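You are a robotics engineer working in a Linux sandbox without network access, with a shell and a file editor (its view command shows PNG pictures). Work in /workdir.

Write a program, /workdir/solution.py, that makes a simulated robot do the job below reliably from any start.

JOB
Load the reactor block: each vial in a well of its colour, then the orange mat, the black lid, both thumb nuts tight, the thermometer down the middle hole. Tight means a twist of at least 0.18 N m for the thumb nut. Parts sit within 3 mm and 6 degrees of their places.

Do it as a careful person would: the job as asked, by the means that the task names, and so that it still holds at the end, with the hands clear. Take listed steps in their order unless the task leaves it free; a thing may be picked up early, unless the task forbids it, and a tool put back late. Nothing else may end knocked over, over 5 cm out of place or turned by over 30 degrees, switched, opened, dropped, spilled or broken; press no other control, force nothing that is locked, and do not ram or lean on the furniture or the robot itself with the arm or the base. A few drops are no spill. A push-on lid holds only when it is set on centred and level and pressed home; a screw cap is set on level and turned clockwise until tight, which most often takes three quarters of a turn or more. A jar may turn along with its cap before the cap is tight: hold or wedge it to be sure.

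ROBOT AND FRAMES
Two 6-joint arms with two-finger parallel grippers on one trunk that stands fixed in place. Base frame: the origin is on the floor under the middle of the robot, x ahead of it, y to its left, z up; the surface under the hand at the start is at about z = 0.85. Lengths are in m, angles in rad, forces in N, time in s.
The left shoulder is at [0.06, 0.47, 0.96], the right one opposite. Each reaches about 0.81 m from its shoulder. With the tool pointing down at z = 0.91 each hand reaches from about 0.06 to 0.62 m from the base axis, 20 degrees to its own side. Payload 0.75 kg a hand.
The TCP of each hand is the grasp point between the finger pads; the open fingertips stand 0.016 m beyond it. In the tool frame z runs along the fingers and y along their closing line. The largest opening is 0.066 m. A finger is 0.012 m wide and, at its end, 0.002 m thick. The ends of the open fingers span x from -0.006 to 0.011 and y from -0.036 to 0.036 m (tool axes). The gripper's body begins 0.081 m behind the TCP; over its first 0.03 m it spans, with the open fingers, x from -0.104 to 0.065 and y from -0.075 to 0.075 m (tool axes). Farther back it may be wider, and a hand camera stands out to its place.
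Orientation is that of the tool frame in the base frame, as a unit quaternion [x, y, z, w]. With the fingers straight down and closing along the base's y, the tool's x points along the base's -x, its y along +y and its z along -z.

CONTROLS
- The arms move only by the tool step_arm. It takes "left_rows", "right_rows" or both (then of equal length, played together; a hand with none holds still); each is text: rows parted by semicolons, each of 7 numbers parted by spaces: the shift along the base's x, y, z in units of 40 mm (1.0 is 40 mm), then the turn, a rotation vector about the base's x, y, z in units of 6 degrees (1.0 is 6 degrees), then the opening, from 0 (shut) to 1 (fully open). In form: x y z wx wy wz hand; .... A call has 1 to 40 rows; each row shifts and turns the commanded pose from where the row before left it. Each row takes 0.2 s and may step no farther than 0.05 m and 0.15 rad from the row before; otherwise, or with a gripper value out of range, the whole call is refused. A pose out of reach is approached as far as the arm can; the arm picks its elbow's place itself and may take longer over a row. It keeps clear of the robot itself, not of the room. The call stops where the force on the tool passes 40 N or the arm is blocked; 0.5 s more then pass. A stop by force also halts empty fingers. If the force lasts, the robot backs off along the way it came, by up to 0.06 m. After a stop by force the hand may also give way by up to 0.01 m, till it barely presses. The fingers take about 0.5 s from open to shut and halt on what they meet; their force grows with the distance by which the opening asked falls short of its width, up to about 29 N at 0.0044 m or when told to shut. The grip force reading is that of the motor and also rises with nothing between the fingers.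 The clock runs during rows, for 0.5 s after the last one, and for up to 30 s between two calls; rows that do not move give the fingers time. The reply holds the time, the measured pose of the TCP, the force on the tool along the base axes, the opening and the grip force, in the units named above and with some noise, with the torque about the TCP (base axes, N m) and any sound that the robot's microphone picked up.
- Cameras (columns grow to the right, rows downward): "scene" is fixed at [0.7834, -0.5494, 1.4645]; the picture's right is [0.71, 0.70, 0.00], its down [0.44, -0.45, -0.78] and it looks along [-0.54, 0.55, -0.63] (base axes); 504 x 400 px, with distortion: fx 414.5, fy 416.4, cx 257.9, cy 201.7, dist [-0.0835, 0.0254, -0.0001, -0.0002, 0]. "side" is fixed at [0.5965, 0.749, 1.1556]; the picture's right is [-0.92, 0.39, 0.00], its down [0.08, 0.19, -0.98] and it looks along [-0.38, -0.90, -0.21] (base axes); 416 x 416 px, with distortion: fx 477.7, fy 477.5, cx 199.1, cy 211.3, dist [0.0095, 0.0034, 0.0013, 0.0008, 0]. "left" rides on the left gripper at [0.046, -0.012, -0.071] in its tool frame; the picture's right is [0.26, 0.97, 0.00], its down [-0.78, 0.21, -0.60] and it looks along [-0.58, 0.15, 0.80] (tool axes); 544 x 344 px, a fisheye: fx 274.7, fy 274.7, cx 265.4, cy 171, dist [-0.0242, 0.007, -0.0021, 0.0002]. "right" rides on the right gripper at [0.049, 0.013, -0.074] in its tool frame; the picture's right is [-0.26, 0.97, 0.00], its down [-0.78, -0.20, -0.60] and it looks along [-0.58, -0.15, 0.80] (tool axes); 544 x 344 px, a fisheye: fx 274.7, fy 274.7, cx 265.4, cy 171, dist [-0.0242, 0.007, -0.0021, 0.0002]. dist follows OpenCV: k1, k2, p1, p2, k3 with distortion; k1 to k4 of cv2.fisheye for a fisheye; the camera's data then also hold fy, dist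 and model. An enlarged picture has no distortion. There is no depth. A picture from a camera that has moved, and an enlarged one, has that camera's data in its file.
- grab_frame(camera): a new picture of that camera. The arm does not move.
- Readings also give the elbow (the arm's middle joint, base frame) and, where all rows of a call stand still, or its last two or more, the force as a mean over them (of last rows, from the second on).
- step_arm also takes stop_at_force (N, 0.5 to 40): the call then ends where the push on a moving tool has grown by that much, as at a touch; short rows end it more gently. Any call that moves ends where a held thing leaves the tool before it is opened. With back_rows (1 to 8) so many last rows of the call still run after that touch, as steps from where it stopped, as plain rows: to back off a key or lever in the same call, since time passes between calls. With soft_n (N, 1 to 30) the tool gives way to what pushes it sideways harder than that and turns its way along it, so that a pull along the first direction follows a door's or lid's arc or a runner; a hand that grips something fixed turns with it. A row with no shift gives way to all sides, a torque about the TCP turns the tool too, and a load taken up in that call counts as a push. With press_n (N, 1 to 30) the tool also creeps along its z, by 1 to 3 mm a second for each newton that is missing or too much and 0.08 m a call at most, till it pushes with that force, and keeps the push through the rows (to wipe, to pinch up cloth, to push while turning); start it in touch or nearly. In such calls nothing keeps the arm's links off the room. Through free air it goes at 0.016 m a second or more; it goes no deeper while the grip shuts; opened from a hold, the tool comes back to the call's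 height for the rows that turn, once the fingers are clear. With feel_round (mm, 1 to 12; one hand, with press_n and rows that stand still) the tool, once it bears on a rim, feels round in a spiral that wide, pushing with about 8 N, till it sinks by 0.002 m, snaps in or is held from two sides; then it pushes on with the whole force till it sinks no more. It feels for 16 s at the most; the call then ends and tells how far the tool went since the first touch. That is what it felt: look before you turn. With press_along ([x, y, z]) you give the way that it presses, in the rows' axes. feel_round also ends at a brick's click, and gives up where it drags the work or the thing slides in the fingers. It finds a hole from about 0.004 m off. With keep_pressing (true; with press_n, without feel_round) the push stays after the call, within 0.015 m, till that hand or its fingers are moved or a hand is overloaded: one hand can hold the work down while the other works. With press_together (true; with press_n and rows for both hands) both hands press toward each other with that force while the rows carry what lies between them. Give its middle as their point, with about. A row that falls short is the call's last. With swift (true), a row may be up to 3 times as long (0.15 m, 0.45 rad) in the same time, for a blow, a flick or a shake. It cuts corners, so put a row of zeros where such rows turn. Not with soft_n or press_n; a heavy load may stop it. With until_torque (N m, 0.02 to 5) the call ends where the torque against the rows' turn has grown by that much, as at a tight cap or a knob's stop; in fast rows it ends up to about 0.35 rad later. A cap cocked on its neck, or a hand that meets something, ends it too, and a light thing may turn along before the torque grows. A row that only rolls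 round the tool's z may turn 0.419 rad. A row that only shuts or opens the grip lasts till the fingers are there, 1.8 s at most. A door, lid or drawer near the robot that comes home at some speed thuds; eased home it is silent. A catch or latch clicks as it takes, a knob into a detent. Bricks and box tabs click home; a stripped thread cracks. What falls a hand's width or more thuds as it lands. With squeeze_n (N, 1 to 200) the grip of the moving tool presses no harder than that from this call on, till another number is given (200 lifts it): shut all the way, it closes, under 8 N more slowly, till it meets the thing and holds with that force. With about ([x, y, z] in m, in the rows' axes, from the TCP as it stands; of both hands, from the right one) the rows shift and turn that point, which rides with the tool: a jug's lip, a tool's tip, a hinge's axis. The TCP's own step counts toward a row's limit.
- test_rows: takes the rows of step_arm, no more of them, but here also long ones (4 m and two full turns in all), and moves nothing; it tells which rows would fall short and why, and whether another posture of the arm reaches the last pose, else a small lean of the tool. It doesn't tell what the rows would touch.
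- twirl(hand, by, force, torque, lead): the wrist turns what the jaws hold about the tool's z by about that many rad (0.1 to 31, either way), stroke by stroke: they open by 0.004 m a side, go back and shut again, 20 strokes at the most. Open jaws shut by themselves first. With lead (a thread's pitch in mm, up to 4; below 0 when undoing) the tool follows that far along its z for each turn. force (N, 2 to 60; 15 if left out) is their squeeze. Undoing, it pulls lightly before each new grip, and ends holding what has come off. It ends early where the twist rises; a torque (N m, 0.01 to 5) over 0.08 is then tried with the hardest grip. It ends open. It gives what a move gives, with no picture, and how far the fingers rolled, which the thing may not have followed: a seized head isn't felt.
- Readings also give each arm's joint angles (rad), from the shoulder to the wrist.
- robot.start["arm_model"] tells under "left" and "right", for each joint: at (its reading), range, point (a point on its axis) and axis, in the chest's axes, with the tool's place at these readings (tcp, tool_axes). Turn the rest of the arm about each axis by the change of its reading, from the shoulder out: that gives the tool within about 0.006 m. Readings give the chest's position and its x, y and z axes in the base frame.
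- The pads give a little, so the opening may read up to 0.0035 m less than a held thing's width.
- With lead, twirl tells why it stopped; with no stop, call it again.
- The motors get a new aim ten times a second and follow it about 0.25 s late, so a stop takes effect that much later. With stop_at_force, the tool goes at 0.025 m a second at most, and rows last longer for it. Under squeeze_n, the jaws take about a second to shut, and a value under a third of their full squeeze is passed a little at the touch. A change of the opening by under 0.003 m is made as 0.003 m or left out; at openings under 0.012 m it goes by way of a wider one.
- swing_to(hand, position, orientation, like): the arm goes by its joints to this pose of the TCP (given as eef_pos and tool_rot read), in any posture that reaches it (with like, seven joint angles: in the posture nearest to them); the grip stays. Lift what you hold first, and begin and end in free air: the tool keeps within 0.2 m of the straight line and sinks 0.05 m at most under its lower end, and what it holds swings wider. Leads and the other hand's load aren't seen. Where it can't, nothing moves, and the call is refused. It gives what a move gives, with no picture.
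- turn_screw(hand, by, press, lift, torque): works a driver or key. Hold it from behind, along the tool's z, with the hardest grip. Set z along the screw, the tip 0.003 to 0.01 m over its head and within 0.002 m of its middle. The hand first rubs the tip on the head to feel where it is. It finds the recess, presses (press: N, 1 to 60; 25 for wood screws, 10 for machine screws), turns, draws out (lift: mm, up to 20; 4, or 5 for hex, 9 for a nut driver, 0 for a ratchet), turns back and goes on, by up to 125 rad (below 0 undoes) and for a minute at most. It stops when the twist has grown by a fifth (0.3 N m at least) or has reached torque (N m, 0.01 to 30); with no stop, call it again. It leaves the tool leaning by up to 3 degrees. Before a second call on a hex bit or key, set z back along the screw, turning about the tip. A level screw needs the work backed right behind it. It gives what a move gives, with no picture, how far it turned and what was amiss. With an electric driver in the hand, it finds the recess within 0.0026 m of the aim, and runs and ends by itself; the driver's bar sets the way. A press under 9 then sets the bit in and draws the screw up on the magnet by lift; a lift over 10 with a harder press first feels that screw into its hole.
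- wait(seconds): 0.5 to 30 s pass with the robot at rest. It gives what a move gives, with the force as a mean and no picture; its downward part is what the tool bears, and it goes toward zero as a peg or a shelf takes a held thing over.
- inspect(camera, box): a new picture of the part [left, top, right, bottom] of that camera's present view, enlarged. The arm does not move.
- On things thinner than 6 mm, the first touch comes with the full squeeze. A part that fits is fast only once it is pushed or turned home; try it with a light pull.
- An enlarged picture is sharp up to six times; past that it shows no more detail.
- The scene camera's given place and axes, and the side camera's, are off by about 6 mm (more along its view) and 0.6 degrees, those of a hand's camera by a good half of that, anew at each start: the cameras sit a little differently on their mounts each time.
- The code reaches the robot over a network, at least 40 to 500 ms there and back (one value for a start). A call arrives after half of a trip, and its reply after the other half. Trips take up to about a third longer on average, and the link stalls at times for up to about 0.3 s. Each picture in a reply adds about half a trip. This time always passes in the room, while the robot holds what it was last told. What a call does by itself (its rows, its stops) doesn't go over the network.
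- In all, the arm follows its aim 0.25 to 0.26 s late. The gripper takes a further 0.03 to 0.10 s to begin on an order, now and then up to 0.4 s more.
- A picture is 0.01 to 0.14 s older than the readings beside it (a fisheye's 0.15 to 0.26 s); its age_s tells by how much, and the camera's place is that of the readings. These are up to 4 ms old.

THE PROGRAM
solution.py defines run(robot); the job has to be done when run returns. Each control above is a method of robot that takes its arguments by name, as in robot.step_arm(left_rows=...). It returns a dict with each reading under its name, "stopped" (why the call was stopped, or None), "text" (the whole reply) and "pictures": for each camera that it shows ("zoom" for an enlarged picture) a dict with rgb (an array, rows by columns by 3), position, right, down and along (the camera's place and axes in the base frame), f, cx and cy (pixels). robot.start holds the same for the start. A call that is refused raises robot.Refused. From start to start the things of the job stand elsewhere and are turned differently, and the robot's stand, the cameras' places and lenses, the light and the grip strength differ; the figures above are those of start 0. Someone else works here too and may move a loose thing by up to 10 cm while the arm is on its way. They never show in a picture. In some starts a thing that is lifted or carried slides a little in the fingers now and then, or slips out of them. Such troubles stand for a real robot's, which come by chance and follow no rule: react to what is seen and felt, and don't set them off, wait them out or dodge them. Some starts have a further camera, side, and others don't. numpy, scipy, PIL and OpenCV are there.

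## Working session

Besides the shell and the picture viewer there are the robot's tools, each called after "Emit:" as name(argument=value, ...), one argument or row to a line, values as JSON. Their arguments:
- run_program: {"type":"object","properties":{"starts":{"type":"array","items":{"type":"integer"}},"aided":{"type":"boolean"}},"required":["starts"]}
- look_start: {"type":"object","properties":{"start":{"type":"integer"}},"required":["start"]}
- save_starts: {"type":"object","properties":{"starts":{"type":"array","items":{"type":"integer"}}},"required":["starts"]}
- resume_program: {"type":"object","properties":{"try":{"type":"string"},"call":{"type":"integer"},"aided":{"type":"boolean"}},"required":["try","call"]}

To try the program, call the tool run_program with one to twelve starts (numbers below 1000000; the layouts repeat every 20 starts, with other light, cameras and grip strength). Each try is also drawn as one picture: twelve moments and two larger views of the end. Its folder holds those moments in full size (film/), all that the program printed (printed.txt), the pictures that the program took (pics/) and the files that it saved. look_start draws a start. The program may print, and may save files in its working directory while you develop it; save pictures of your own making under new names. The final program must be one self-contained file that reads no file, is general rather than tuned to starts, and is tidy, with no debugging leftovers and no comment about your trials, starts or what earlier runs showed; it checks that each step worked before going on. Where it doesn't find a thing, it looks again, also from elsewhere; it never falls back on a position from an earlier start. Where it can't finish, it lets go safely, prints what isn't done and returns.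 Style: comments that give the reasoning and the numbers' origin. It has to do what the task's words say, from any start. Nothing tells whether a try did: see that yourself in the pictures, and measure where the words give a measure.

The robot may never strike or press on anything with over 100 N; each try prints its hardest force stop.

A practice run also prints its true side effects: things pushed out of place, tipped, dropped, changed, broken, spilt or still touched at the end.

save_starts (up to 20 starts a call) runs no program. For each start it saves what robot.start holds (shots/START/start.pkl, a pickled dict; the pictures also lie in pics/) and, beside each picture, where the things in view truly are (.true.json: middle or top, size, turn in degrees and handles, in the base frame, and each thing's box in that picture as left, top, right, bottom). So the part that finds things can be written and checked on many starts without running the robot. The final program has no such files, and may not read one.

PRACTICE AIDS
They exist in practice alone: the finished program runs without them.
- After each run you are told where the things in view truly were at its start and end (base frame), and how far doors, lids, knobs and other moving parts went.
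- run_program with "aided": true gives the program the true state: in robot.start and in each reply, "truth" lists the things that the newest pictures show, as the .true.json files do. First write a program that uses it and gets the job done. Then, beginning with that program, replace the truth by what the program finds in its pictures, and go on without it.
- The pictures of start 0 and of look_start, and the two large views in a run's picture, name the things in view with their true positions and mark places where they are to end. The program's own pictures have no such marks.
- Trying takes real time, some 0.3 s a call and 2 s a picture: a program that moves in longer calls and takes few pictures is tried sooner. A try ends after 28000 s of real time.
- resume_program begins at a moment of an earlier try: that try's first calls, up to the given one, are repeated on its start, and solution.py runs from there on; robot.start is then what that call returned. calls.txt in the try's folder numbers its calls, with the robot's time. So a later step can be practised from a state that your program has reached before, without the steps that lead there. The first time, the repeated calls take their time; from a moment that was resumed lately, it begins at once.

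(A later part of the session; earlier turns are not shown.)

```bash
cd /workdir; cat src/p7_handle.py src/p8_job.py
```

```text
# ---------------------------------------------------------------- picking up and setting down

class Hands(Planner):
    """Moves things. Each move is aimed by a fresh picture, as they may shift or slide in the fingers."""

    def check(self, arm, thing):
        """Looks closely where a thing should be, and notes where it is."""
        picture = arm.look(body(thing))
        vials = [body(vial) for vial in self.vials if vial.pose is not None and isinstance(thing, (Vial, Nut))]
        picture = picture.without(*(points for points in vials if picture.hides(points, body(thing).mean(0))))
        T, support = fit(thing.outline, thing.pose, [picture], thing.doubt_at(thing.pose), **thing.search)
        note("check", thing.name, round(support, 2), change(thing.pose, T))  # DEV
        if support < 0.45:
            raise Trouble(f"the {thing.name} isn't where it was")
        thing.pose = T

    def measure_load(self, arm):
        """Notes how the load sits in the fingers. If it has slid, it may have turned between the pads too."""
        thing, fits = arm.load, []
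        picture = arm.look(carry(arm.tool @ arm.held, thing.hull))
        for angle in np.array([0, -10, 10, -22, 22]) * DEG:
            guess = picture.tool @ pose(PAD, angle * Y) @ pose(-PAD) @ arm.held
            fits.append(fit(thing.outline, guess, [picture], [2 * MM] * 3 + [3 * DEG, 3 * DEG, thing.spin_doubt], **thing.search))
            if fits[0][1] > 0.7:
                break
        T, support = max(fits, key=lambda found: found[1])
        note("load", thing.name, round(support, 2), change(arm.held, inverse(picture.tool) @ T), "pad", (carry(inverse(T) @ picture.tool, PAD) * 1e3).round(1), *[round(f[1], 2) for f in fits[1:]])  # DEV
        if support < 0.45 or not arm.grips(thing):
            raise Trouble(f"the {thing.name} has shifted in the fingers")
        thing.pose, arm.held = T, inverse(picture.tool) @ T

    def close_on(self, arm, thing, T, hover):
        """Brings the open fingers to pose T, coming down by `hover`, and shuts them on the thing."""
        pads, height = PAD + [[0, 20 * MM, 0], [0, -20 * MM, 0]], carry(T, PAD)[2]
        arm.take_aim(T, pads, hover, MM)
        if arm.sink(pads, height) > 3 * MM:
            raise Trouble(f"the fingers met something beside the {thing.name}")
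        arm.grip(0, squeeze_n=thing.squeeze)
        note("grip", thing.name, arm.read("gripper_width"), arm.read("grip_force"), change(T, arm.tool))  # DEV
        if not arm.grips(thing):
            raise Trouble(f"the fingers missed the {thing.name}")

    def pick(self, arm, thing, T):
        self.use(arm)
        grasp = inverse(thing.pose) @ T
        arm.opening = thing.opening
        arm.swing(shifted(T, thing.rise * Z))
        self.check(arm, thing)
        self.close_on(arm, thing, thing.pose @ grasp, 16 * MM)
        arm.load, arm.held, arm.origin = thing, inverse(arm.tool) @ thing.pose, thing.pose
        arm.line(shifted(arm.tool, thing.rise * Z), 12 * MM)
        self.measure_load(arm)

    def turned_to_hand(self, arm, goal):
        """The goal, turned about its z so that the hand, as it holds the thing, is best placed."""
        cost, tools = self.costs(arm, arm.load, goal, inverse(arm.held)[None])
        if np.isinf(cost[0]):
            raise Trouble(f"the {arm.load.name} can't be set there with this grip")
        return tools[0] @ arm.held

    def release(self, arm):
        thing = arm.load
        thing.pose, arm.load = arm.tool @ arm.held, None
        arm.grip(thing.opening)
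        arm.line(shifted(arm.tool, 30 * MM * Z), 10 * MM)

    def lower(self, arm, rest):
        """Stands the load on a flat place. The last 2 mm of the way are more than is there, to make sure of the touch."""
        thing, middle = arm.load, arm.held[None, :3, 3]
        arm.take_aim(rest @ inverse(arm.held), middle, 8 * MM, 2 * MM)
        lag = arm.sink(middle, rest[2, 3] - 2 * MM)
        note("set down", round(lag * 1e3, 1), change(rest, arm.tool @ arm.held))  # DEV
        self.release(arm)
        thing.pose = rest

    def set_down(self, arm, rest):
        thing, rest = arm.load, self.turned_to_hand(arm, rest)
        arm.swing(shifted(rest, 20 * MM * Z) @ inverse(arm.held))
        self.measure_load(arm)
        self.lower(arm, rest)
        self.check(arm, thing)

    def put_aside(self, arm):
        """Frees a hand after a mishap: a plate goes back where it was, a small thing on a free patch.
        If this grip allows no upright pose, it is laid down as it is held."""
        thing = arm.load
        places = [arm.origin] if isinstance(thing, Plate) else self.rests(thing)
        costs = [self.costs(arm, thing, at, inverse(arm.held)[None])[0][0] for at in places]
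        if np.isfinite(min(costs)):
            rest = self.turned_to_hand(arm, places[np.argmin(costs)])
        else:
            at = min((T[:3, 3] for T in places), key=lambda at: norm(at - arm.tool[:3, 3]) + 9 * at[2])
            rest = arm.tool @ arm.held
            rest = shifted(rest, [*(at - rest[:3, 3])[:2], at[2] + MM - arm.lowest(arm.tool)])
        arm.swing(shifted(rest, 20 * MM * Z) @ inverse(arm.held))
        self.lower(arm, rest)

    def fetch(self, thing, goals, care=1):
        """Gets a thing into a hand that can take it to one of the goals, setting it down
        in between if need be. Gives that arm and the goal's index."""
        for arm in self.arms:
            if arm.load is thing:
                self.use(arm)
                return arm, 0
        if thing.pose is None:
            raise Trouble(f"the {thing.name} is nowhere to be seen")
        for _ in range(5):
            arm, T, to = self.route(thing, goals, care)
            self.pick(arm, thing, T)
            for index, goal in enumerate(goals):
                if to is goal:
                    return arm, index
            self.set_down(arm, to)
        raise Trouble(f"the {thing.name} doesn't get any nearer")

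    def thread(self, arm, goal, way, sight):
        """Brings the load to `goal` on the block, where the last `way` metres lead into a hole or
        over a stud. `sight` measures the load and the block. If it lands on the rim, it is lifted
        and aimed anew. Gives the goal as it was last seen."""
        on_block, depth = inverse(self.block.pose) @ goal, min(way, 7 * MM)
        for attempt in range(6):
            sight()
            seat = self.block.pose @ on_block
            T, leads = seat @ inverse(arm.held), carry(arm.held, arm.load.leads)
            rim = shifted(T, way * Z)
            arm.take_aim(rim, leads, 6 * MM, 0.5 * MM)
            short = arm.sink(leads, seat[2, 3] + way - depth)
            note("rim", attempt, round(short * 1e3, 1), change(shifted(seat, (way - depth) * Z), arm.tool @ arm.held))  # DEV
            if short < 2.5 * MM and (depth == way or arm.slide_down(T, leads)):
                return seat
            arm.line(shifted(rim, 10 * MM * Z), 6 * MM)
        raise Trouble(f"the {arm.load.name} doesn't go in")


# ---------------------------------------------------------------- the job

PITCH = 1 * MM  # of the M6 studs
TIGHT = 0.33  # N m as read: the 0.18 asked for, 0.06 of the wrist's friction, and a margin for noise


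class Job(Hands):
    """Each step does whatever is still missing of it, so it can be taken up again after a mishap."""

    def __init__(self, robot):
        super().__init__([Arm(robot, "right"), Arm(robot, "left")])
        self.tours, self.calibrated = 0, False

    def survey(self):
        """Looks over the bench till all things are found; the first time, this also calibrates the arms."""
        pictures = []
        for _ in range(3):
            pictures += self.tour(self.tours)
            self.tours += 1
            if self.calibrated:
                self.find_block(pictures)
            elif calibrate(self.arms, (self.block, self.rack), pictures):
                self.calibrated = True
                self.block.read_colours(pictures)
            else:
                continue
            self.take_stock(pictures)
            if all(thing.pose is not None for thing in self.things):
                break
        if not self.calibrated:
            raise Trouble("the pictures don't agree on the block and the rack")

    def on_block(self, x, y, height):
        return self.block.pose @ pose([x, y, height - BLOCK_TOP])

    def free(self, places, things):
        """Those places on the block that none of these things has taken."""
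        return [place for place in places if all(norm((thing.pose[:3, 3] - carry(self.block.pose, place))[:2]) > 10 * MM
                                                 for thing in things if thing in self.placed)]

    def sight_block(self, arm, near=None):
        """Notes where the block is, by its rings or by the plate that covers them. Seen from the
        same pose of the arm as the load, the arm's errors drop out."""
        self.measure_load(arm)
        top, rings = self.cover(), carry(self.block.pose, self.block.marks)
        if top is self.block:
            picture = arm.look(rings if near is None else rings[np.argsort(norm(rings - near))[:6]])
        else:
            picture = arm.look(body(top))
        hiding = [arm.load, *(self.placed if top is self.block else [])]
        picture = picture.without(*(body(thing, top.pose[2, 3]) for thing in hiding))
        T, support = fit(top.outline, top.pose, [picture], [3 * MM, 3 * MM, MM, 0.3 * DEG, 0.3 * DEG, DEG], **Block.search_wide)
        note("block", round(support, 2), change(top.pose, T))  # DEV
        if support < 0.5:
            raise Trouble("the block isn't where it was")
        self.move_block(T @ inverse(top.pose))

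    def sight_mark(self, arm, goal, way, outline, mark):
        """Sights a stud or the middle hole, at `mark` in the block's axes, with the load held 3 cm beyond it."""
        over = shifted(goal, (way + 14 * MM) * Z) @ inverse(arm.held)
        level = unit(over[:3, 0] * [1, 1, 0])
        views = [shifted(over, 30 * MM * aside) for aside in (-level, np.cross(Z, level), np.cross(level, Z))]
        view = next((T for T in views if arm.room(T) > 0), over)
        move = arm.line if norm(arm.tool[:3, 3] - view[:3, 3]) < 0.05 else arm.swing
        move(view)
        self.measure_load(arm)
        expected = self.block.pose @ pose(mark)
        picture = arm.look(expected[None, :3, 3]).without(body(arm.load, goal[2, 3] + way + 50 * MM * (arm.load is self.thermometer)))
        T, support = fit(outline, expected, [picture], [3 * MM, 3 * MM, 0.5 * MM] + [0.1 * DEG] * 3, **Round.search)
        note("mark", round(support, 2), change(expected, T))  # DEV
        if support < 0.5:
            raise Trouble("the block isn't where it was")
        self.move_block(pose(T[:3, 3] - expected[:3, 3]))

    def confirm(self, arm, thing, seat):
        """Checks that a thing that was let go sits in its place. The hole or the studs leave it
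        little play sideways, so a slanting view tells its height well."""
        thing.pose = seat
        back = shifted(arm.over(arm.tool), 40 * MM * unit(arm.tool[:3, 0] * [1, 1, 0]))
        if arm.room(back) > 0:
            arm.swing(back)
        doubt = [0.7 * MM, 0.7 * MM, 4 * MM, DEG, DEG, thing.spin_doubt]
        T, support = fit(thing.seated_outline, seat, [arm.look(body(thing, BLOCK_TOP))], doubt)
        note("confirm", thing.name, round(support, 2), change(seat, T))  # DEV
        if support < 0.5 or norm(T[:3, 3] - seat[:3, 3]) > 3 * MM:
            raise Trouble(f"the {thing.name} doesn't sit in its place")
        thing.pose = T
        self.placed.append(thing)
        checkpoint(self, "p%d" % len(self.placed))  # DEV

    def wells_for(self, vial):
        wells = [mark for mark, colour in zip(self.block.marks, self.block.colours) if colour == vial.colour]
        return [self.on_block(*well[:2], WELL_FLOOR) for well in self.free(wells, self.vials)]

    def next_vial(self):
        """From right to left, so that the arms take few turns. One that is hemmed in waits,
        and so does one that lies: the hand needs room to lean over it."""
        for vial in sorted((v for v in self.loose(self.vials) if v.pose is not None), key=lambda v: (v.pose[2, 2] < 0.5, v.pose[1, 3])):
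            if min(self.costs(arm, vial, vial.pose, vial.grasps)[0].min() for arm in self.arms) < 6:
                return vial
        return min(self.loose(self.vials), key=lambda vial: vial.pose is None)

    def load_vials(self):
        while self.loose(self.vials):
            vial = self.next_vial()
            goals, way = self.wells_for(vial), BLOCK_TOP - WELL_FLOOR
            arm, index = self.fetch(vial, goals, 3)
            goal = self.turned_to_hand(arm, goals[index])
            arm.swing(shifted(goal, (way + 22 * MM) * Z) @ inverse(arm.held))
            seat = self.thread(arm, goal, way, lambda: self.sight_block(arm, goal[:3, 3]))
            self.release(arm)
            self.confirm(arm, vial, seat)

    def load_plate(self, plate):
        for nut in self.loose(self.nuts):  # one that lies on the plate has to go first
            if nut.pose is not None and plate.pose is not None and gap(carry(nut.pose, nut.middle) * [1, 1, 0], plate.prisms()) < 3 * MM:
                rests = self.rests(nut)
                arm, index = self.fetch(nut, rests)
                self.set_down(arm, rests[index])
        arm, _ = self.fetch(plate, [self.on_block(0, 0, plate.seat)], 2)
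        goal, way = self.turned_to_hand(arm, self.on_block(0, 0, plate.seat)), STUD_TOP - plate.seat

        def sight():  # the plate hides what is under it, so the block is seen from 9 cm aside
            over = shifted(goal, (SAFE_HEIGHT + 5 * MM - plate.seat) * Z) @ inverse(arm.held)
            arm.swing(max((shifted(over, side * 90 * MM * goal[:3, 1]) for side in (-1, 1)), key=arm.room))
            self.sight_block(arm)
            arm.swing(shifted(goal, (way + 16 * MM) * Z) @ inverse(arm.held))

        seat = self.thread(arm, goal, way, sight)
        self.release(arm)
        self.confirm(arm, plate, seat)

    def start_nut(self, nut):
        if nut.pose is not None:  # with the vials gone, it shows better which way up it is
            nut.pose = self.identify(nut, carry(nut.pose, nut.middle))
        studs, way = self.free(self.block.studs, self.nuts), 6 * MM
        goals = [self.on_block(*stud[:2], STUD_TOP - way) for stud in studs]
        arm, index = self.fetch(nut, goals, 3)
        goal, tip = self.turned_to_hand(arm, goals[index]), studs[index] + (STUD_TOP - BLOCK_TOP) * Z
        seat = self.thread(arm, goal, way, lambda: self.sight_mark(arm, goal, way, stud_outline, tip))
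        short = arm.sink(carry(arm.held, nut.leads), seat[2, 3] - 5 * MM)  # it slides on by 8 mm, till the thread bites
        note("deeper", round(short * 1e3, 1))  # DEV
        self.release(arm)
        nut.pose = shifted(seat, (short - 5 * MM) * Z)
        self.gauge(arm, nut)
        self.placed.append(nut)
        checkpoint(self, "p%d" % len(self.placed))  # DEV

    def gauge(self, arm, nut):
        """Notes where a nut is on its stud, and gives its height over the lid. The knurls make it seem 1 mm higher."""
        T, support = fit(nut.outline, nut.pose, [arm.look(body(nut))], [MM, MM, 2 * MM, 0.5 * DEG, 0.5 * DEG, nut.spin_doubt], **nut.search)
        note("gauge", round(support, 2), change(nut.pose, T), round(T[2, 3] * 1e3, 1), seen("thumb nut"))  # DEV
        if support < 0.45 or T[2, 3] > STUD_TOP - 2 * MM:
            raise Trouble("the thumb nut isn't on its stud")
        nut.pose = pose(T[:3, 3])
        return T[2, 3] - NUT_SEAT - MM

    def reach_for(self, nut):
        """Brings a hand over a nut on its stud. Gives the arm and its grasps along a stroke."""
        arm, grasps = self.stroke(nut)
        note("stroke", arm.side, len(grasps), np.degrees(np.arccos(-grasps[0, 2, 2])))  # DEV
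        self.use(arm)
        arm.opening = nut.opening
        arm.swing(shifted(nut.pose @ grasps[0], 25 * MM * Z))
        return arm, grasps

    def take_nut(self, arm, nut, grasps):
        """Grips a nut on its stud. Gives the joint angles along the stroke from there."""
        T = nut.pose @ grasps[0]
        off = arm.tool[:3, 3] - T[:3, 3]
        if norm(off * [1, 1, 0.5]) < 1.4 * MM:  # still in place from the stroke before
            arm.grip(0, squeeze_n=nut.squeeze)
        else:
            self.close_on(arm, nut, T, 14 * MM if off[2] > 10 * MM else 3 * MM)
        path = np.array([arm.joints_for(nut.pose @ grasp) for grasp in grasps])
        return path + arm.q - path[0]

    def run_down(self, nut):
        """Spins a nut down to within a millimetre of the lid. One that went on alone would tip the lid up."""
        arm, grasps = self.reach_for(nut)
        turned = 0
        while (steps := min(int((self.gauge(arm, nut) - 0.8 * MM) / PITCH * len(nut.spins)), len(grasps) - 1)) >= min(6, len(grasps) - 1):
            if turned > 14 * len(nut.spins):  # twice the thread's length
                raise Trouble("the thumb nut doesn't go down its stud")
            path = self.take_nut(arm, nut, grasps)[:steps + 1]
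            arm.follow(path[1:], swift=True)
            note("turned", steps, arm.read("ft_torque"), arm.read("wrist_force"), change(nut.pose @ grasps[steps], arm.tool))  # DEV
            arm.grip(nut.opening)
            arm.follow(path[::-1][1:], swift=True)
            turned += steps
        arm.line(shifted(arm.tool, 30 * MM * Z), 10 * MM)

    def wring(self, nut):
        """Turns a nut on, by half a turn at most. Gives how far it went till it was tight, or else infinity."""
        arm, grasps = self.reach_for(nut)
        self.gauge(arm, nut)
        path = self.take_nut(arm, nut, grasps)
        start, angle = arm.tool, np.inf
        arm.follow(path[1:min(13, len(path) - 1)], until_torque=0.2)
        note("wring", arm.reply["stopped"], change(start, arm.tool), arm.read("ft_torque"))  # DEV
        onward = nut.pose @ turns(Z, -2.5 * DEG) @ inverse(nut.pose)
        for _ in range(16 if arm.reply["stopped"] else 0):  # the twist grows by about 0.25 N m a radian
            if norm(path - arm.q).argmin() == len(path) - 1:
                break
            arm.send([arm.aim + arm.joints_for(onward @ arm.tool) - arm.joints_for(arm.tool)] * 2)
            twist = -arm.read("ft_torque") @ arm.read_pose()[:3, 2]
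            note("  push", round(twist, 2), change(start, arm.tool))  # DEV
            if twist > TIGHT:
                angle = norm(turn_between(start, arm.tool))
                break
        arm.grip(nut.opening)
        arm.line(shifted(arm.tool, 30 * MM * Z), 10 * MM)
        return angle

    def load_nuts(self):
        for nut in sorted(self.nuts, key=lambda nut: nut not in self.placed):
            if nut not in self.placed:
                self.start_nut(nut)
            self.run_down(nut)

    def tighten_nuts(self):
        """Tightens the nuts by turns, so that the lid bears evenly, till one has stayed tight while the other was tightened."""
        checkpoint(self, "down")  # DEV
        nuts = [nut for nut in self.placed if nut in self.nuts][::-1]
        before = np.inf
        for nut in nuts * 12:
            angle = self.wring(nut)
            if np.isfinite(before) and angle < 0.5:
                return
            before = angle
        raise Trouble("the thumb nuts don't get tight")

    def load_thermometer(self):
        checkpoint(self, "tight")  # DEV
        thing, way = self.thermometer, 55 * MM
        goal = self.on_block(0, 0, NUT_SEAT - way)
        arm, _ = self.fetch(thing, [goal], 2)
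        thing.drawn = True
        goal = self.turned_to_hand(arm, goal)
        seat = self.thread(arm, goal, way, lambda: self.sight_mark(arm, goal, way, hole_outline, (NUT_SEAT - BLOCK_TOP) * Z))
        self.release(arm)
        thing.drawn = False
        self.confirm(arm, thing, seat)

    def free_hands(self, keep=None):
        """After a mishap: lifts the hands clear and sets down what they still hold."""
        for arm in self.arms:
            arm.send([arm.aim])
            if arm.load and not arm.grips(arm.load):
                arm.load = None
            if not arm.load:
                arm.grip(min(max(arm.opening, arm.read("gripper_width") + 10 * MM), FULL_OPENING))
            arm.line(arm.over(arm.tool), 10 * MM)
            if arm.load and arm.load is not keep:
                self.put_aside(arm)

    def persist(self, step, tries):
        """Does a step. After each mishap it frees the hands, looks over the bench anew and takes the step up again."""
        for left in range(tries, -1, -1):
            try:
                if left < tries:
                    self.free_hands(keep=self.thermometer)  # it stands nowhere but in a hole
                    self.survey()
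                return step()
            except Trouble as trouble:
                note("TROUBLE", trouble)  # DEV
                if not left:
                    raise
                print(f"Looking again: {trouble}.")


def run(robot):
    job = Job(robot)
    steps = [("finding the parts", job.survey, 1),
             ("the vials", job.load_vials, 10),
             ("the mat", lambda: job.load_plate(job.mat), 4),
             ("the lid", lambda: job.load_plate(job.lid), 4),
             ("putting on the thumb nuts", job.load_nuts, 6),
             ("tightening them", job.tighten_nuts, 3),
             ("the thermometer", job.load_thermometer, 4)]
    try:
        while steps:
            job.persist(*steps[0][1:])
            steps.pop(0)
        print("The reactor block is loaded.")
    except Trouble as trouble:
        print(f"Gave up: {trouble}. Not done: {', '.join(name for name, _, _ in steps)}.")
    try:
        job.free_hands()
        job.use(None)
    except Trouble as trouble:
        print(f"The hands may not be clear: {trouble}.")
```

```bash
cd /workdir; cat dev/lib.py dev/tail.py dev/replay.py dev/dry.py dev/j1.py dev/j2.py dev/build.sh dev/mkres.py; ls runs | tail -30
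```

```text
import sys,os,pickle,glob,types,time
sys.path[:0]=['/workdir','/workdir/dev']
import numpy as np,cv2
from mont import mont
from truth import truth
np.set_printoptions(precision=2,suppress=True,linewidth=200)
def load(extra=()):
    S=types.ModuleType('solution'); sys.modules['solution']=S
    for f in sorted(glob.glob('/workdir/src/p*.py'))+list(extra): exec(compile(open(f).read(),f,'exec'),S.__dict__)
    S.note=lambda *a:print(*a); S.change=lambda A,B:" ".join("%.1f"%v for v in (B[:3,3]-A[:3,3])*1e3)+" / "+" ".join("%.1f"%v for v in S.turn_between(A,B)/S.DEG)
    return S
def log(run):
    d='/workdir/runs/'+run; L=pickle.load(open(d+'/log.pkl','rb'))
    F=sorted((f for f in glob.glob(d+'/pics/*.png') if '/000_' not in f),key=lambda f:int(os.path.basename(f).split('_')[0]))
    F=iter(F[max(0,len(F)-sum(len(r['pictures']) for n,k,r in L[1:])):])
    last={}
    for n,k,r in L:
        last.update({a:b for a,b in r.items() if a.startswith(('left_','right_'))}); r.update(last)
    for i,(n,k,r) in enumerate(L):
        for c,p in r['pictures'].items():
            f='%s/pics/000_%s.png'%(d,c) if i==0 else next(F,'')
            p['file']=f
            if os.path.exists(f): p['rgb']=cv2.imread(f)[...,::-1].copy()
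    return L
def pictures(S,run):
    L=log(run); rob=types.SimpleNamespace(start=L[0][2]); arms={h:S.Arm(rob,h) for h in('left','right')}; out=[]
    for i,(n,k,r) in enumerate(L):
        if 'left_eef_pos' in r:
            for a in arms.values(): a.reply=r
        for c,p in r['pictures'].items():
            h=k.get('camera',c)
            if h in arms: P=S.Picture(arms[h],p); P.i=i; out.append(P)
    return arms,out
def bgr(P): return np.ascontiguousarray(np.clip(P if isinstance(P,np.ndarray) else P.rgb,0,255).astype(np.uint8)[...,::-1])
def dots(im,uv,col=(255,0,255),s=1,r=1):
    for u in np.reshape(uv,(-1,2)):
        if np.all(np.abs(u)<5000): cv2.circle(im,tuple(int(v) for v in np.round(((u+.5)*s-.5)*8)),int(r*8),col,-1,cv2.LINE_AA,3)
    return im
def calibrated(S,run):
    arms,P=pictures(S,run); C=pickle.load(open('/workdir/runs/%s/cal.pkl'%run,'rb'))
    arms['right'].errors,arms['left'].errors=C['err']; P=[p for p in P if p.i>0]
    for p in P: p.locate()
    return arms,P,C
def to_cal(S,C):
    T={t['name']:np.array(t['centre']) for t in C['truth']}
    return S.level_pose(np.array([T['reactor block'],T['thermometer']-[.084,.063,0]]),np.array([C['G'][0][:2,3],C['G'][1][:2,3]]),0)
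def commands(S,L,h):
    """per step_arm call of arm h: (index, commanded joint path, read joints, reply)"""
    a=S.Arm(types.SimpleNamespace(start=L[0][2]),h); T=S.tool_pose(L[0][2][h+'_eef_pos'],0); out=[]
    for i,(n,k,r) in enumerate(L):
        if h+'_rows' in k:
            path=[]
            for row in k[h+'_rows'].split(';'):
                v=np.array(row.split(),float); p=T[:3,3]+v[:3]*.04; T=S.pose(turn=v[3:6]*6*S.DEG)@T; T[:3,3]=p; path.append(a.solve(T))
            a.reply=r; out.append((i,np.array(path),a.solve(a.read_pose()),r))
    return out
def restored(S,run,cp):
    """pictures of a run with the calibration of its checkpoint"""
    st=pickle.load(open('/workdir/runs/%s/cp_%s.pkl'%(run,cp),'rb')); arms,P=pictures(S,run)
    arms['right'].errors,arms['left'].errors=[a['errors'] for a in st['arms']]; P=[p for p in P if p.i>0]
    for p in P: p.locate()
    return st,{p.i:p for p in P}
def drawn(S,p,*items):
    im=bgr(p)
    for (outline,T),col in zip(items,[(255,0,255),(0,255,0),(255,255,0),(0,255,255)]):
        for c,f in outline(S.carry(S.inverse(T),p.eye)):
            if len(c): dots(im,p.project(S.carry(T,c[:,:3])),col,1,1.2)
    return im

def resumed(S,run,base,cp):
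    """pictures {call: Picture} of a run (resumed from run `base`), with the calibration of checkpoint cp of `run`"""
    st=pickle.load(open('/workdir/runs/%s/cp_%s.pkl'%(run,cp),'rb')); L=log(run); L0=log(base) if base!=run else L
    off=int(open('/workdir/runs/%s/base.txt'%run).read()) if os.path.exists('/workdir/runs/%s/base.txt'%run) else 0
    arms={h:S.Arm(types.SimpleNamespace(start=L0[0][2]),h) for h in('right','left')}; P={}
    for a,d in zip(arms.values(),st['arms']): a.errors=d['errors']
    class Lazy(dict):
        def __missing__(s,c):
            n,k,r=L[c-off]; a=arms[k['camera']]; a.reply=r; return S.Picture(a,list(r['pictures'].values())[0])
    return st,Lazy(),[i+off for i,(n,k,r) in enumerate(L) if i and r['pictures']]

def survey(S,run):
    """a Job with the cached calibration of a run, and its survey pictures"""
    arms,P=pictures(S,run); W=[p for p in P if p.lens is not None and p.i>0][:20]; C=pickle.load(open('/workdir/dev/cache/%s.pkl'%run,'rb'))
    arms['right'].errors,arms['left'].errors=C['err']
    for p in W: p.locate()
    job=S.Job.__new__(S.Job); S.Bench.__init__(job,[arms['right'],arms['left']]); job.block.pose,job.rack.pose=C['G']; job.block.colours=C['colours']
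    return job,W
def true_poses(S,job,start):
    TT=truth(start); D={t['name']:np.array(t['centre']) for t in TT}; out=[]
    W=S.level_pose(np.array([D['reactor block'],D['thermometer']-[.084,.063,0]]),np.array([job.block.pose[:2,3],job.rack.pose[:2,3]]),0)
    for t in TT: out.append(({'seal mat':'orange mat','reactor lid':'black lid'}.get(t['name'],t['name']),S.carry(W,np.array(t['centre'])),t['yaw']+np.degrees(np.arctan2(W[1,0],W[0,0])),t.get('tilt',0),t['size']))
    return out
def fits(run): return pickle.load(open('/workdir/dev/cache2/%s.pkl'%run,'rb'))
def pic(S,r):
    import zlib
    p=S.Picture.__new__(S.Picture); p.rgb=cv2.GaussianBlur(cv2.imread(r['file'])[...,::-1]/r['bench'],(0,0),.6); p.lens=None
    for k in('f','middle','camera','tool','opening','q'): setattr(p,k,r[k])
    p.eye=p.camera[:3,3]; p.open=np.unpackbits(np.frombuffer(zlib.decompress(r['open']),np.uint8))[:np.prod(r['shape'])].reshape(r['shape']).astype(np.float32)
    return p
def bench_of(S,r):
    b=S.Job.__new__(S.Job); S.Bench.__init__(b,[]); b.block.pose,b.rack.pose,b.block.colours=r['block'],r['rack'],r['colours']
    for t,T in zip(b.things,r['poses']): t.pose=T
    b.placed=[b.things[k] for k in r['placed']]; b.thermometer.drawn=r['drawn']; return b
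def outline_of(S,r):
    b=bench_of(S,r)
    if r['thing'] is None: return b.block.outline if r['name']=='block' else getattr(S,r['name'])
    t=b.things[r['thing']]; return t.seated_outline if r['who']=='confirm' else t.outline
def show(S,r,T=None,size=None):
    p=pic(S,r); o=outline_of(S,r); im=drawn(S,p,(o,r['guess']),(o,r['T'] if T is None else T))
    e=cv2.Canny(np.uint8(p.open*255),50,100)>0; im[e]=(0,255,255)
    cv2.putText(im,'%s %d %s %s %.2f'%(r['file'].split('/')[-3][-3:],r['call'],r['who'],r['name'],r['support']),(4,20),0,.7,(0,0,255),2)
    return im if size is None else cv2.resize(im,(size,size),interpolation=cv2.INTER_AREA)
def sheet(ims,cols=4,size=480,out='/workdir/v/a.png'):
    ims=[cv2.resize(i,(size,int(size*i.shape[0]/i.shape[1])),interpolation=cv2.INTER_AREA) for i in ims]; h=max(i.shape[0] for i in ims)
    ims=[np.pad(i,((0,h-i.shape[0]),(0,0),(0,0))) for i in ims]; ims+=[0*ims[0]]*(-len(ims)%cols)
    cv2.imwrite(out,np.vstack([np.hstack(ims[k:k+cols]) for k in range(0,len(ims),cols)]))


# ======== dev harness (not part of the final program) ========
import pickle as _pickle, time as _time, traceback as _tb, sys as _sys, types as _types, io as _io
_SPY=[None]
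def note(*a):
    s=_SPY[0]
    with open('notes.txt','a') as f: print('%d %d'%(s.base+len(s.log)-1,s.now),*a,file=f)
def change(A,B):
    return ' '.join('%.1f'%v for v in (B[:3,3]-A[:3,3])*1e3)+' / '+' '.join('%.1f'%v for v in turn_between(A,B)/DEG)
def seen(name):
    return [(*t['centre'],round(t['yaw']),t.get('tilt')) for t in (_SPY[0].log[-1][2].get('truth') or []) if t['name']==name]
class Spy:
    def __init__(s, robot):
        s._r = robot; s.Refused = robot.Refused; s.start = robot.start; s.log = [('start', {}, s._strip(robot.start))]; s.base=0; s.now=0
    def _strip(s, r):
        r = dict(r); r['pictures'] = {k: {a: b for a, b in p.items() if a != 'rgb'} for k, p in r.get('pictures', {}).items()}; return r
    def __getattr__(s, name):
        f = getattr(s._r, name)
        def call(**k):
            t = _time.time(); r = f(**k); e = s._strip(r); e['real'] = _time.time() - t; s.log.append((name, k, e)); s.now=r.get('time',s.now); return r
        return call
    def save(s): _pickle.dump(s.log, open('log.pkl', 'wb'))
def state_of(job):
    for a in job.arms:
        if not hasattr(a,'shot0'): a.shot0=_SPY[0].log[0][2]['pictures'][a.side]
    arms=[{k:(job.things.index(v) if k=='load' and v else v) for k,v in vars(a).items() if k not in('robot','first_picture')} for a in job.arms]
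    for a in arms: a['reply']=_SPY[0]._strip(a['reply'])
    return dict(arms=arms,poses=[t.pose for t in job.things],block=job.block.pose,colours=job.block.colours,rack=job.rack.pose,supports=job.bars,
        placed=[job.things.index(t) for t in job.placed],tours=job.tours,tight=[job.things.index(t) for t in getattr(job,'tight',[])],working=job.arms.index(job.working),call=_SPY[0].base+len(_SPY[0].log)-1,extra=getattr(job,'extra',None))
def checkpoint(job,name):
    st=state_of(job); _pickle.dump(st,open('cp_%s.pkl'%name,'wb')); note('CHECKPOINT',name)
def reply_key(r): return np.r_[r['left_eef_pos'],r['right_eef_pos']] if 'left_eef_pos' in r else np.tile(list(r['pictures'].values())[0]['position'],2)
def restore(robot,st=None):
    if st is None: st=min(STATES,key=lambda s:np.abs(s['key']-reply_key(robot.start)).sum())
    arms=[Arm.__new__(Arm) for _ in range(2)]; job=Job.__new__(Job); Bench.__init__(job,arms); job.calibrated=True; job.tours=st.get('tours',1); job.tight=[job.things[k] for k in st.get('tight',[])]
    for a,d in zip(arms,st['arms']):
        vars(a).update(d); a.robot=robot
        if 'first_shot' in d: a.shot0=d['first_shot']
        a.first_picture=Picture.__new__(Picture); sh=a.shot0
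        vars(a.first_picture).update(f=sh['f'],middle=np.array([sh['cx'],sh['cy']]),lens=sh['dist'],open=np.ones((344,544)))
        if 'bench_colour' not in d: a.bench_colour=np.float32([1.07,1.03,.9])
        if a.load is not None: a.load=job.things[a.load]
    for t,T in zip(job.things,st['poses']): t.pose=T
    job.block.pose,job.block.colours,job.rack.pose,job.bars=st['block'],st['colours'],st['rack'],st['supports']
    job.placed=[job.things[k] for k in sorted(st['placed'])]; job.working=arms[st['working']]; job.extra=st['extra']
    if _SPY[0]: _SPY[0].base=st['call']; open('base.txt','w').write(str(st['call']))
    return job
_run = run
def run(robot):
    spy = _SPY[0] = Spy(robot)
    try: _run(spy)
    except Exception: note(_tb.format_exc()); print(_tb.format_exc()[-300:])
    finally: spy.save()
"""replays a run's own solution.py on its logged replies; records the single-picture fits and the job's state"""
from lib import *
import inspect,zlib
class End(BaseException): pass
def replay(run):
    d='/workdir/runs/'+run; L=log(run); src=open(d+'/solution.py').read().split('# ======== dev harness')[0]
    S=types.ModuleType('solution'); exec(compile(src,'sol','exec'),S.__dict__)
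    S.note=S.checkpoint=S.seen=S.change=S.print=lambda *a:None
    class Rob:
        class Refused(Exception): pass
        start=L[0][2]; i=0
        def __getattr__(s,name):
            def call(**k):
                s.i+=1
                if s.i>=len(L): raise End
                if L[s.i][0]!=name: print('DIVERGED',s.i); raise End
                return L[s.i][2]
            return call
    rob=Rob(); out=[]; fit=S.fit; J=[]
    pi=S.Picture.__init__
    def pinit(p,arm,shot): pi(p,arm,shot); p.call=rob.i; p.file=shot.get('file')
    S.Picture.__init__=pinit
    ji=S.Job.__init__
    def jinit(j,r): ji(j,r); J.append(j)
    S.Job.__init__=jinit
    def spy(outline,guess,pictures,spread,*a,**k):
        r=fit(outline,guess,pictures,spread,*a,**k); f=sys._getframe(1); who=f.f_code.co_name
        if who in('check','measure_load','sight_block','sight_mark','confirm','gauge'):
            p=pictures[0]; job=J[0]; th=getattr(outline,'__self__',None)
            out.append(dict(who=who,call=p.call,file=p.file,thing=job.things.index(th) if th in job.things else None,name=getattr(th,'name','block' if th else outline.__name__),guess=guess,T=r[0],support=r[1],spread=spread,k=k,
              side=p.arm.side,q=p.q,tool=p.tool,camera=p.camera,f=p.f,middle=p.middle,opening=p.opening,open=zlib.compress(np.packbits(p.open>.5).tobytes()),shape=p.open.shape,bench=p.arm.bench_colour,held=p.arm.held,load=job.things.index(p.arm.load) if p.arm.load else None,
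              block=job.block.pose,rack=job.rack.pose,colours=job.block.colours,poses=[t.pose for t in job.things],placed=[job.things.index(t) for t in job.placed],truth=L[p.call][2].get('truth'),drawn=job.thermometer.drawn))
        return r
    S.fit=spy
    try: S.run(rob)
    except End: pass
    pickle.dump(out,open('/workdir/dev/cache2/%s.pkl'%run,'wb')); print(run,len(out),rob.i,len(L))
if __name__=='__main__':
    for run in sys.argv[1:]: replay(run)
"""dry run of the whole control flow on true layouts, with perfect sight; flags collisions"""
from lib import *
import traceback
S=load(); LOG=[]; S.note=lambda *a:LOG.append(' '.join(map(str,a))); S.checkpoint=lambda *a:None; S.seen=lambda n:''
from scipy.spatial.transform import Rotation as Rot
class Rob:
    class Refused(Exception): pass
    def __init__(s,n):
        s.start=pickle.load(open('/workdir/shots/%d/start.pkl'%n,'rb')); s.r=dict(s.start); s.t=0; s.hits={}; s.wrung=0
        for h in('left','right'): s.r[h+'_tool_rot']=[0,1,0,0]
    def step_arm(s,**k):
        s.r=dict(s.r,stopped=None)
        for a in s.job.arms:
            h=a.side
            if h+'_rows' not in k: continue
            p=np.array(s.r[h+'_eef_pos']);R=Rot.from_quat(s.r[h+'_tool_rot']); rows=k[h+'_rows'].split(';'); assert len(rows)<=40; m=3 if k.get('swift') else 1
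            if 'until_torque' in k:
                s.wrung+=1
                if s.wrung>2: rows=rows[:2]; s.r['stopped']='torque'
            for row in rows:
                v=np.array(row.split(),float); assert np.linalg.norm(v[:3])*.04<=.05*m and np.linalg.norm(v[3:6])*np.radians(6)<=.15*m and 0<=v[6]<=1,(v,)
                p=p+v[:3]*.04;R=Rot.from_rotvec(v[3:6]*np.radians(6))*R; s.t+=.2
                T=S.pose(p,R.as_rotvec()); q=a.solve(T)
                if not(np.all(q>S.JOINT_LOW-.1) and np.all(q<S.JOINT_HIGH+.1)): s.hit('joint',q.round(2))
                if s.job.block.pose is not None and s.job.calibrated:
                    near=a.load or min(s.job.things,key=lambda t:S.norm(S.body(t).mean(0)-p) if t.pose is not None else 9)
                    w=near.width if v[6]==0 else v[6]*.066
                    H=S.carry(T,S.hand_points(w)); ob=s.job.obstacles(*(x for x in(a.load,near if v[6]==0 or w<near.width+.012 else None) if x))
                    g=S.gap(H[H[:,2]<.97],ob).min() if (H[:,2]<.97).any() else 1
                    if g<-.001: s.hit('hand',round(g*1e3),p.round(3))
                    CL=[S.prism(s.job.rack.pose@S.pose([x,y,0]),hl,hw,top,r) for x,y,hl,hw,top,r in((.222,-.34,0,0,.945,.037),(.245,-.24,0,0,.92,.028),(.225,-.02,.035,.11,.92,0),(.222,.03,0,.04,.97,.018),(.22,.17,.045,.045,1.12,0))]
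                    if (g:=S.gap(H,CL).min())<.003: s.hit('clutter',round(g*1e3),p.round(3))
            s.t+=.8; s.r[h+'_eef_pos']=p; s.r[h+'_tool_rot']=R.as_quat(); s.r[h+'_gripper_width']=w-.0015 if s.job.calibrated and v[6]==0 else v[6]*.066
            s.r[h+'_ft_torque']=[0,0,.4]
        return s.r
    def hit(s,*a):
        k=(a[0],([l for l in LOG if l.startswith(('route','stroke','close'))] or [''])[-1][:28])
        if k not in s.hits or a[0]!='joint' and a[1]<s.hits[k][0]: s.hits[k]=a[1:]+(traceback.extract_stack()[-7].name,traceback.extract_stack()[-6].name,traceback.extract_stack()[-5].name)
def dry(n):
    LOG.clear(); rob=Rob(n); TT=truth(n); D={t['name']:t for t in TT}
    class Pic:
        def __init__(s,arm): s.tool=arm.tool; s.eye=(arm.tool@arm.camera_in_tool())[:3,3]; s.arm=arm; rob.t+=2
        without=lambda s,*a:s; hides=lambda s,*a:False
    S.Arm.look=lambda a,points=None:Pic(a); S.Arm.dead_band=lambda a,q:np.zeros(6)
    S.fit=lambda o,g,*a,**k:(g,.9)
    def survey(job):
        job.block.pose=S.pose([*D['reactor block']['centre'][:2],S.BLOCK_TOP],(D['reactor block']['yaw']%180)*S.DEG*S.Z); job.rack.pose=S.pose([*(np.array(D['thermometer']['centre'][:2])-[.084,.063]),S.RACK_TOP])
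        job.block.colours=list(np.random.default_rng(n).permutation(S.COLOURS*2))
        if job.calibrated: raise SystemError('recovery: '+[l for l in LOG if 'TROUBLE' in l][-1])
        free=list(job.things)
        for t in TT:
            nm={'seal mat':'orange mat','reactor lid':'black lid'}.get(t['name'],t['name']); c=np.array(t['centre']); yaw=t['yaw']*S.DEG
            for th in free:
                if th.name==nm:
                    h=t['size'][2]; T=S.pose(c,yaw*S.Z)
                    if t['tilt']>5: T=S.axis_pose(c,[0,0,-1] if t['tilt']>170 else [0,1,0] if 'nut' in nm else [0.25,1,0])
                    th.pose=T@S.pose([0,0,-h/2]); th.pose[2,3]+=.0005*(round(h*1000)%2); free.remove(th); break
        for p in(job.mat,job.lid): job.bars+=[S.prism(p.pose@S.pose(x*S.X),.006,.04,.86) for x in(-.055,.055)]
        job.calibrated=True; job.tour(0)
    S.Job.survey=survey
    def identify(job,t,m): job.close_ups(t,m); return t.pose
    S.Job.identify=identify
    def gauge(job,arm,nut):
        k=[l for l in LOG if l.startswith(('turned','gauge'))]
        if k and k[-1].startswith('turned'): nut.pose=S.shifted(nut.pose,-int(k[-1].split()[1])/24*.001*S.Z)
        elif nut not in job.placed: nut.pose=S.pose([*nut.pose[:2,3],.9255])
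        S.note('gauge'); rob.t+=2; return nut.pose[2,3]-S.NUT_SEAT-.001
    S.Job.gauge=gauge
    init=S.Job.__init__
    def __init__(job,r): init(job,r); rob.job=job
    S.Job.__init__=__init__; S.print=lambda *a:LOG.append('PRINT '+a[0])
    try: S.run(rob)
    except Exception as e: LOG.append('EXC '+traceback.format_exc()[-400:] if not isinstance(e,SystemError) else 'EXC '+str(e))
    S.Job.__init__=init
    R=[l for l in LOG if l.startswith('route')]
    print(n,'t',round(rob.t),'grips',len(R),'max lean',max(max(eval(l.split('lean')[1])) for l in R),'strokes',sum(l.startswith('turned') for l in LOG),{l for l in LOG if l.startswith('stroke')},LOG[-1] if 'loaded' not in LOG[-1] else '',rob.hits or '')
    if len(sys.argv)==2: print('\n'.join(l for l in LOG if l.startswith(('route','TROUBLE','PRINT'))))
if __name__=="__main__":
    for n in sys.argv[1:]: dry(int(n))
from lib import *
import collections
S=load(); R=[r for f in sorted(glob.glob('dev/cache2/023*')) for r in pickle.load(open(f,'rb'))]
G=collections.defaultdict(dict)
for r in R:
    k=(r['who'],r['name'].split()[-1]); key=(r['file'])
    if key not in G[k] or r['support']>G[k][key]['support']: G[k][key]=r
for k,v in G.items():
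    s=np.array([r['support'] for r in v.values()]); print(k,len(s),np.sort(s)[:7].round(2),np.median(s).round(2))
low=[r for k,v in G.items() for r in v.values() if r['support']<.55 and k[1]!='hole_outline']
print(len(low)); sheet([show(S,r) for r in low[:20]],5,400)
import pickle,sys,numpy as np
for run in sys.argv[1:]:
    d='/workdir/runs/'+run; L=pickle.load(open(d+'/log.pkl','rb')); N=[l.split() for l in open(d+'/notes.txt') if l[0].isdigit()]
    last=None; lc=0; out=[]
    for i,(n,k,r) in enumerate(L):
        for t in r.get('truth') or []:
            if t['name']=='reactor block':
                v=np.array([t['centre'][0]*1e3,t['centre'][1]*1e3,t['yaw']])
                if last is None: last=v
                if abs(v-last).max()>=2:
                    w=[x[2]+(x[3][:3] if x[2] in('confirm','grip','stroke') else '') for x in N if lc<int(x[0])<=i and x[2] in('confirm','grip','turned','wring','stroke','deeper','rim')]
                    out.append('%d %s %s'%(i,(v-last).round().astype(int).tolist(),','.join(w[-3:]))); last=v
                lc=i
    print(run,' | '.join(out))
#!/bin/sh
# usage: build.sh [extra dev files]; "final" = no harness
cd /workdir
if [ "$1" = final ]; then cat src/p*.py | grep -v '# DEV$' > solution.py; else cat src/p*.py "$@" dev/tail.py > solution.py; fi
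python3 -c "import ast;ast.parse(open('/workdir/solution.py').read())"
"""mkres.py RUN:CP,RUN:CP devfile... : builds solution.py with the checkpoint states embedded; prints the call numbers"""
import sys,pickle,base64,subprocess,zlib,numpy as np
sts=[]
for item in sys.argv[1].split(','):
    run,cp=item.split(':'); st=pickle.load(open(f'/workdir/runs/{run}/cp_{cp}.pkl','rb'))
    for a in st['arms']:
        if 'first_shot' in a: a['first_shot']={k:v for k,v in a['first_shot'].items() if k!='rgb'}
    L=pickle.load(open(f'/workdir/runs/{run}/log.pkl','rb')); base=int(open(f'/workdir/runs/{run}/base.txt').read()) if __import__('os').path.exists(f'/workdir/runs/{run}/base.txt') else 0
    r=L[st['call']-base][2]
    st['key']=np.r_[r['left_eef_pos'],r['right_eef_pos']] if 'left_eef_pos' in r else np.tile(list(r['pictures'].values())[0]['position'],2)
    sts.append(st); print('resume',run,'call',st['call'])
open('/tmp/state.py','w').write('import pickle as _p,base64 as _b,zlib as _z\nSTATES=_p.loads(_z.decompress(_b.b64decode(%r)))\n'%base64.b64encode(zlib.compress(pickle.dumps(sts))))
subprocess.run(['/workdir/dev/build.sh','/tmp/state.py',*sys.argv[2:]],check=True)
013_start60
014_start40
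014_start46
014_start58
014_start63
015_start46
016_start46
017_start46
017_start58
017_start63
018_start40
018_start46
018_start58
018_start63
019_start46
020_start46
021_start46
022_start46
023_start301
023_start302
023_start304
023_start305
023_start307
023_start309
023_start312
023_start313
023_start316
023_start317
023_start318
023_start319
```

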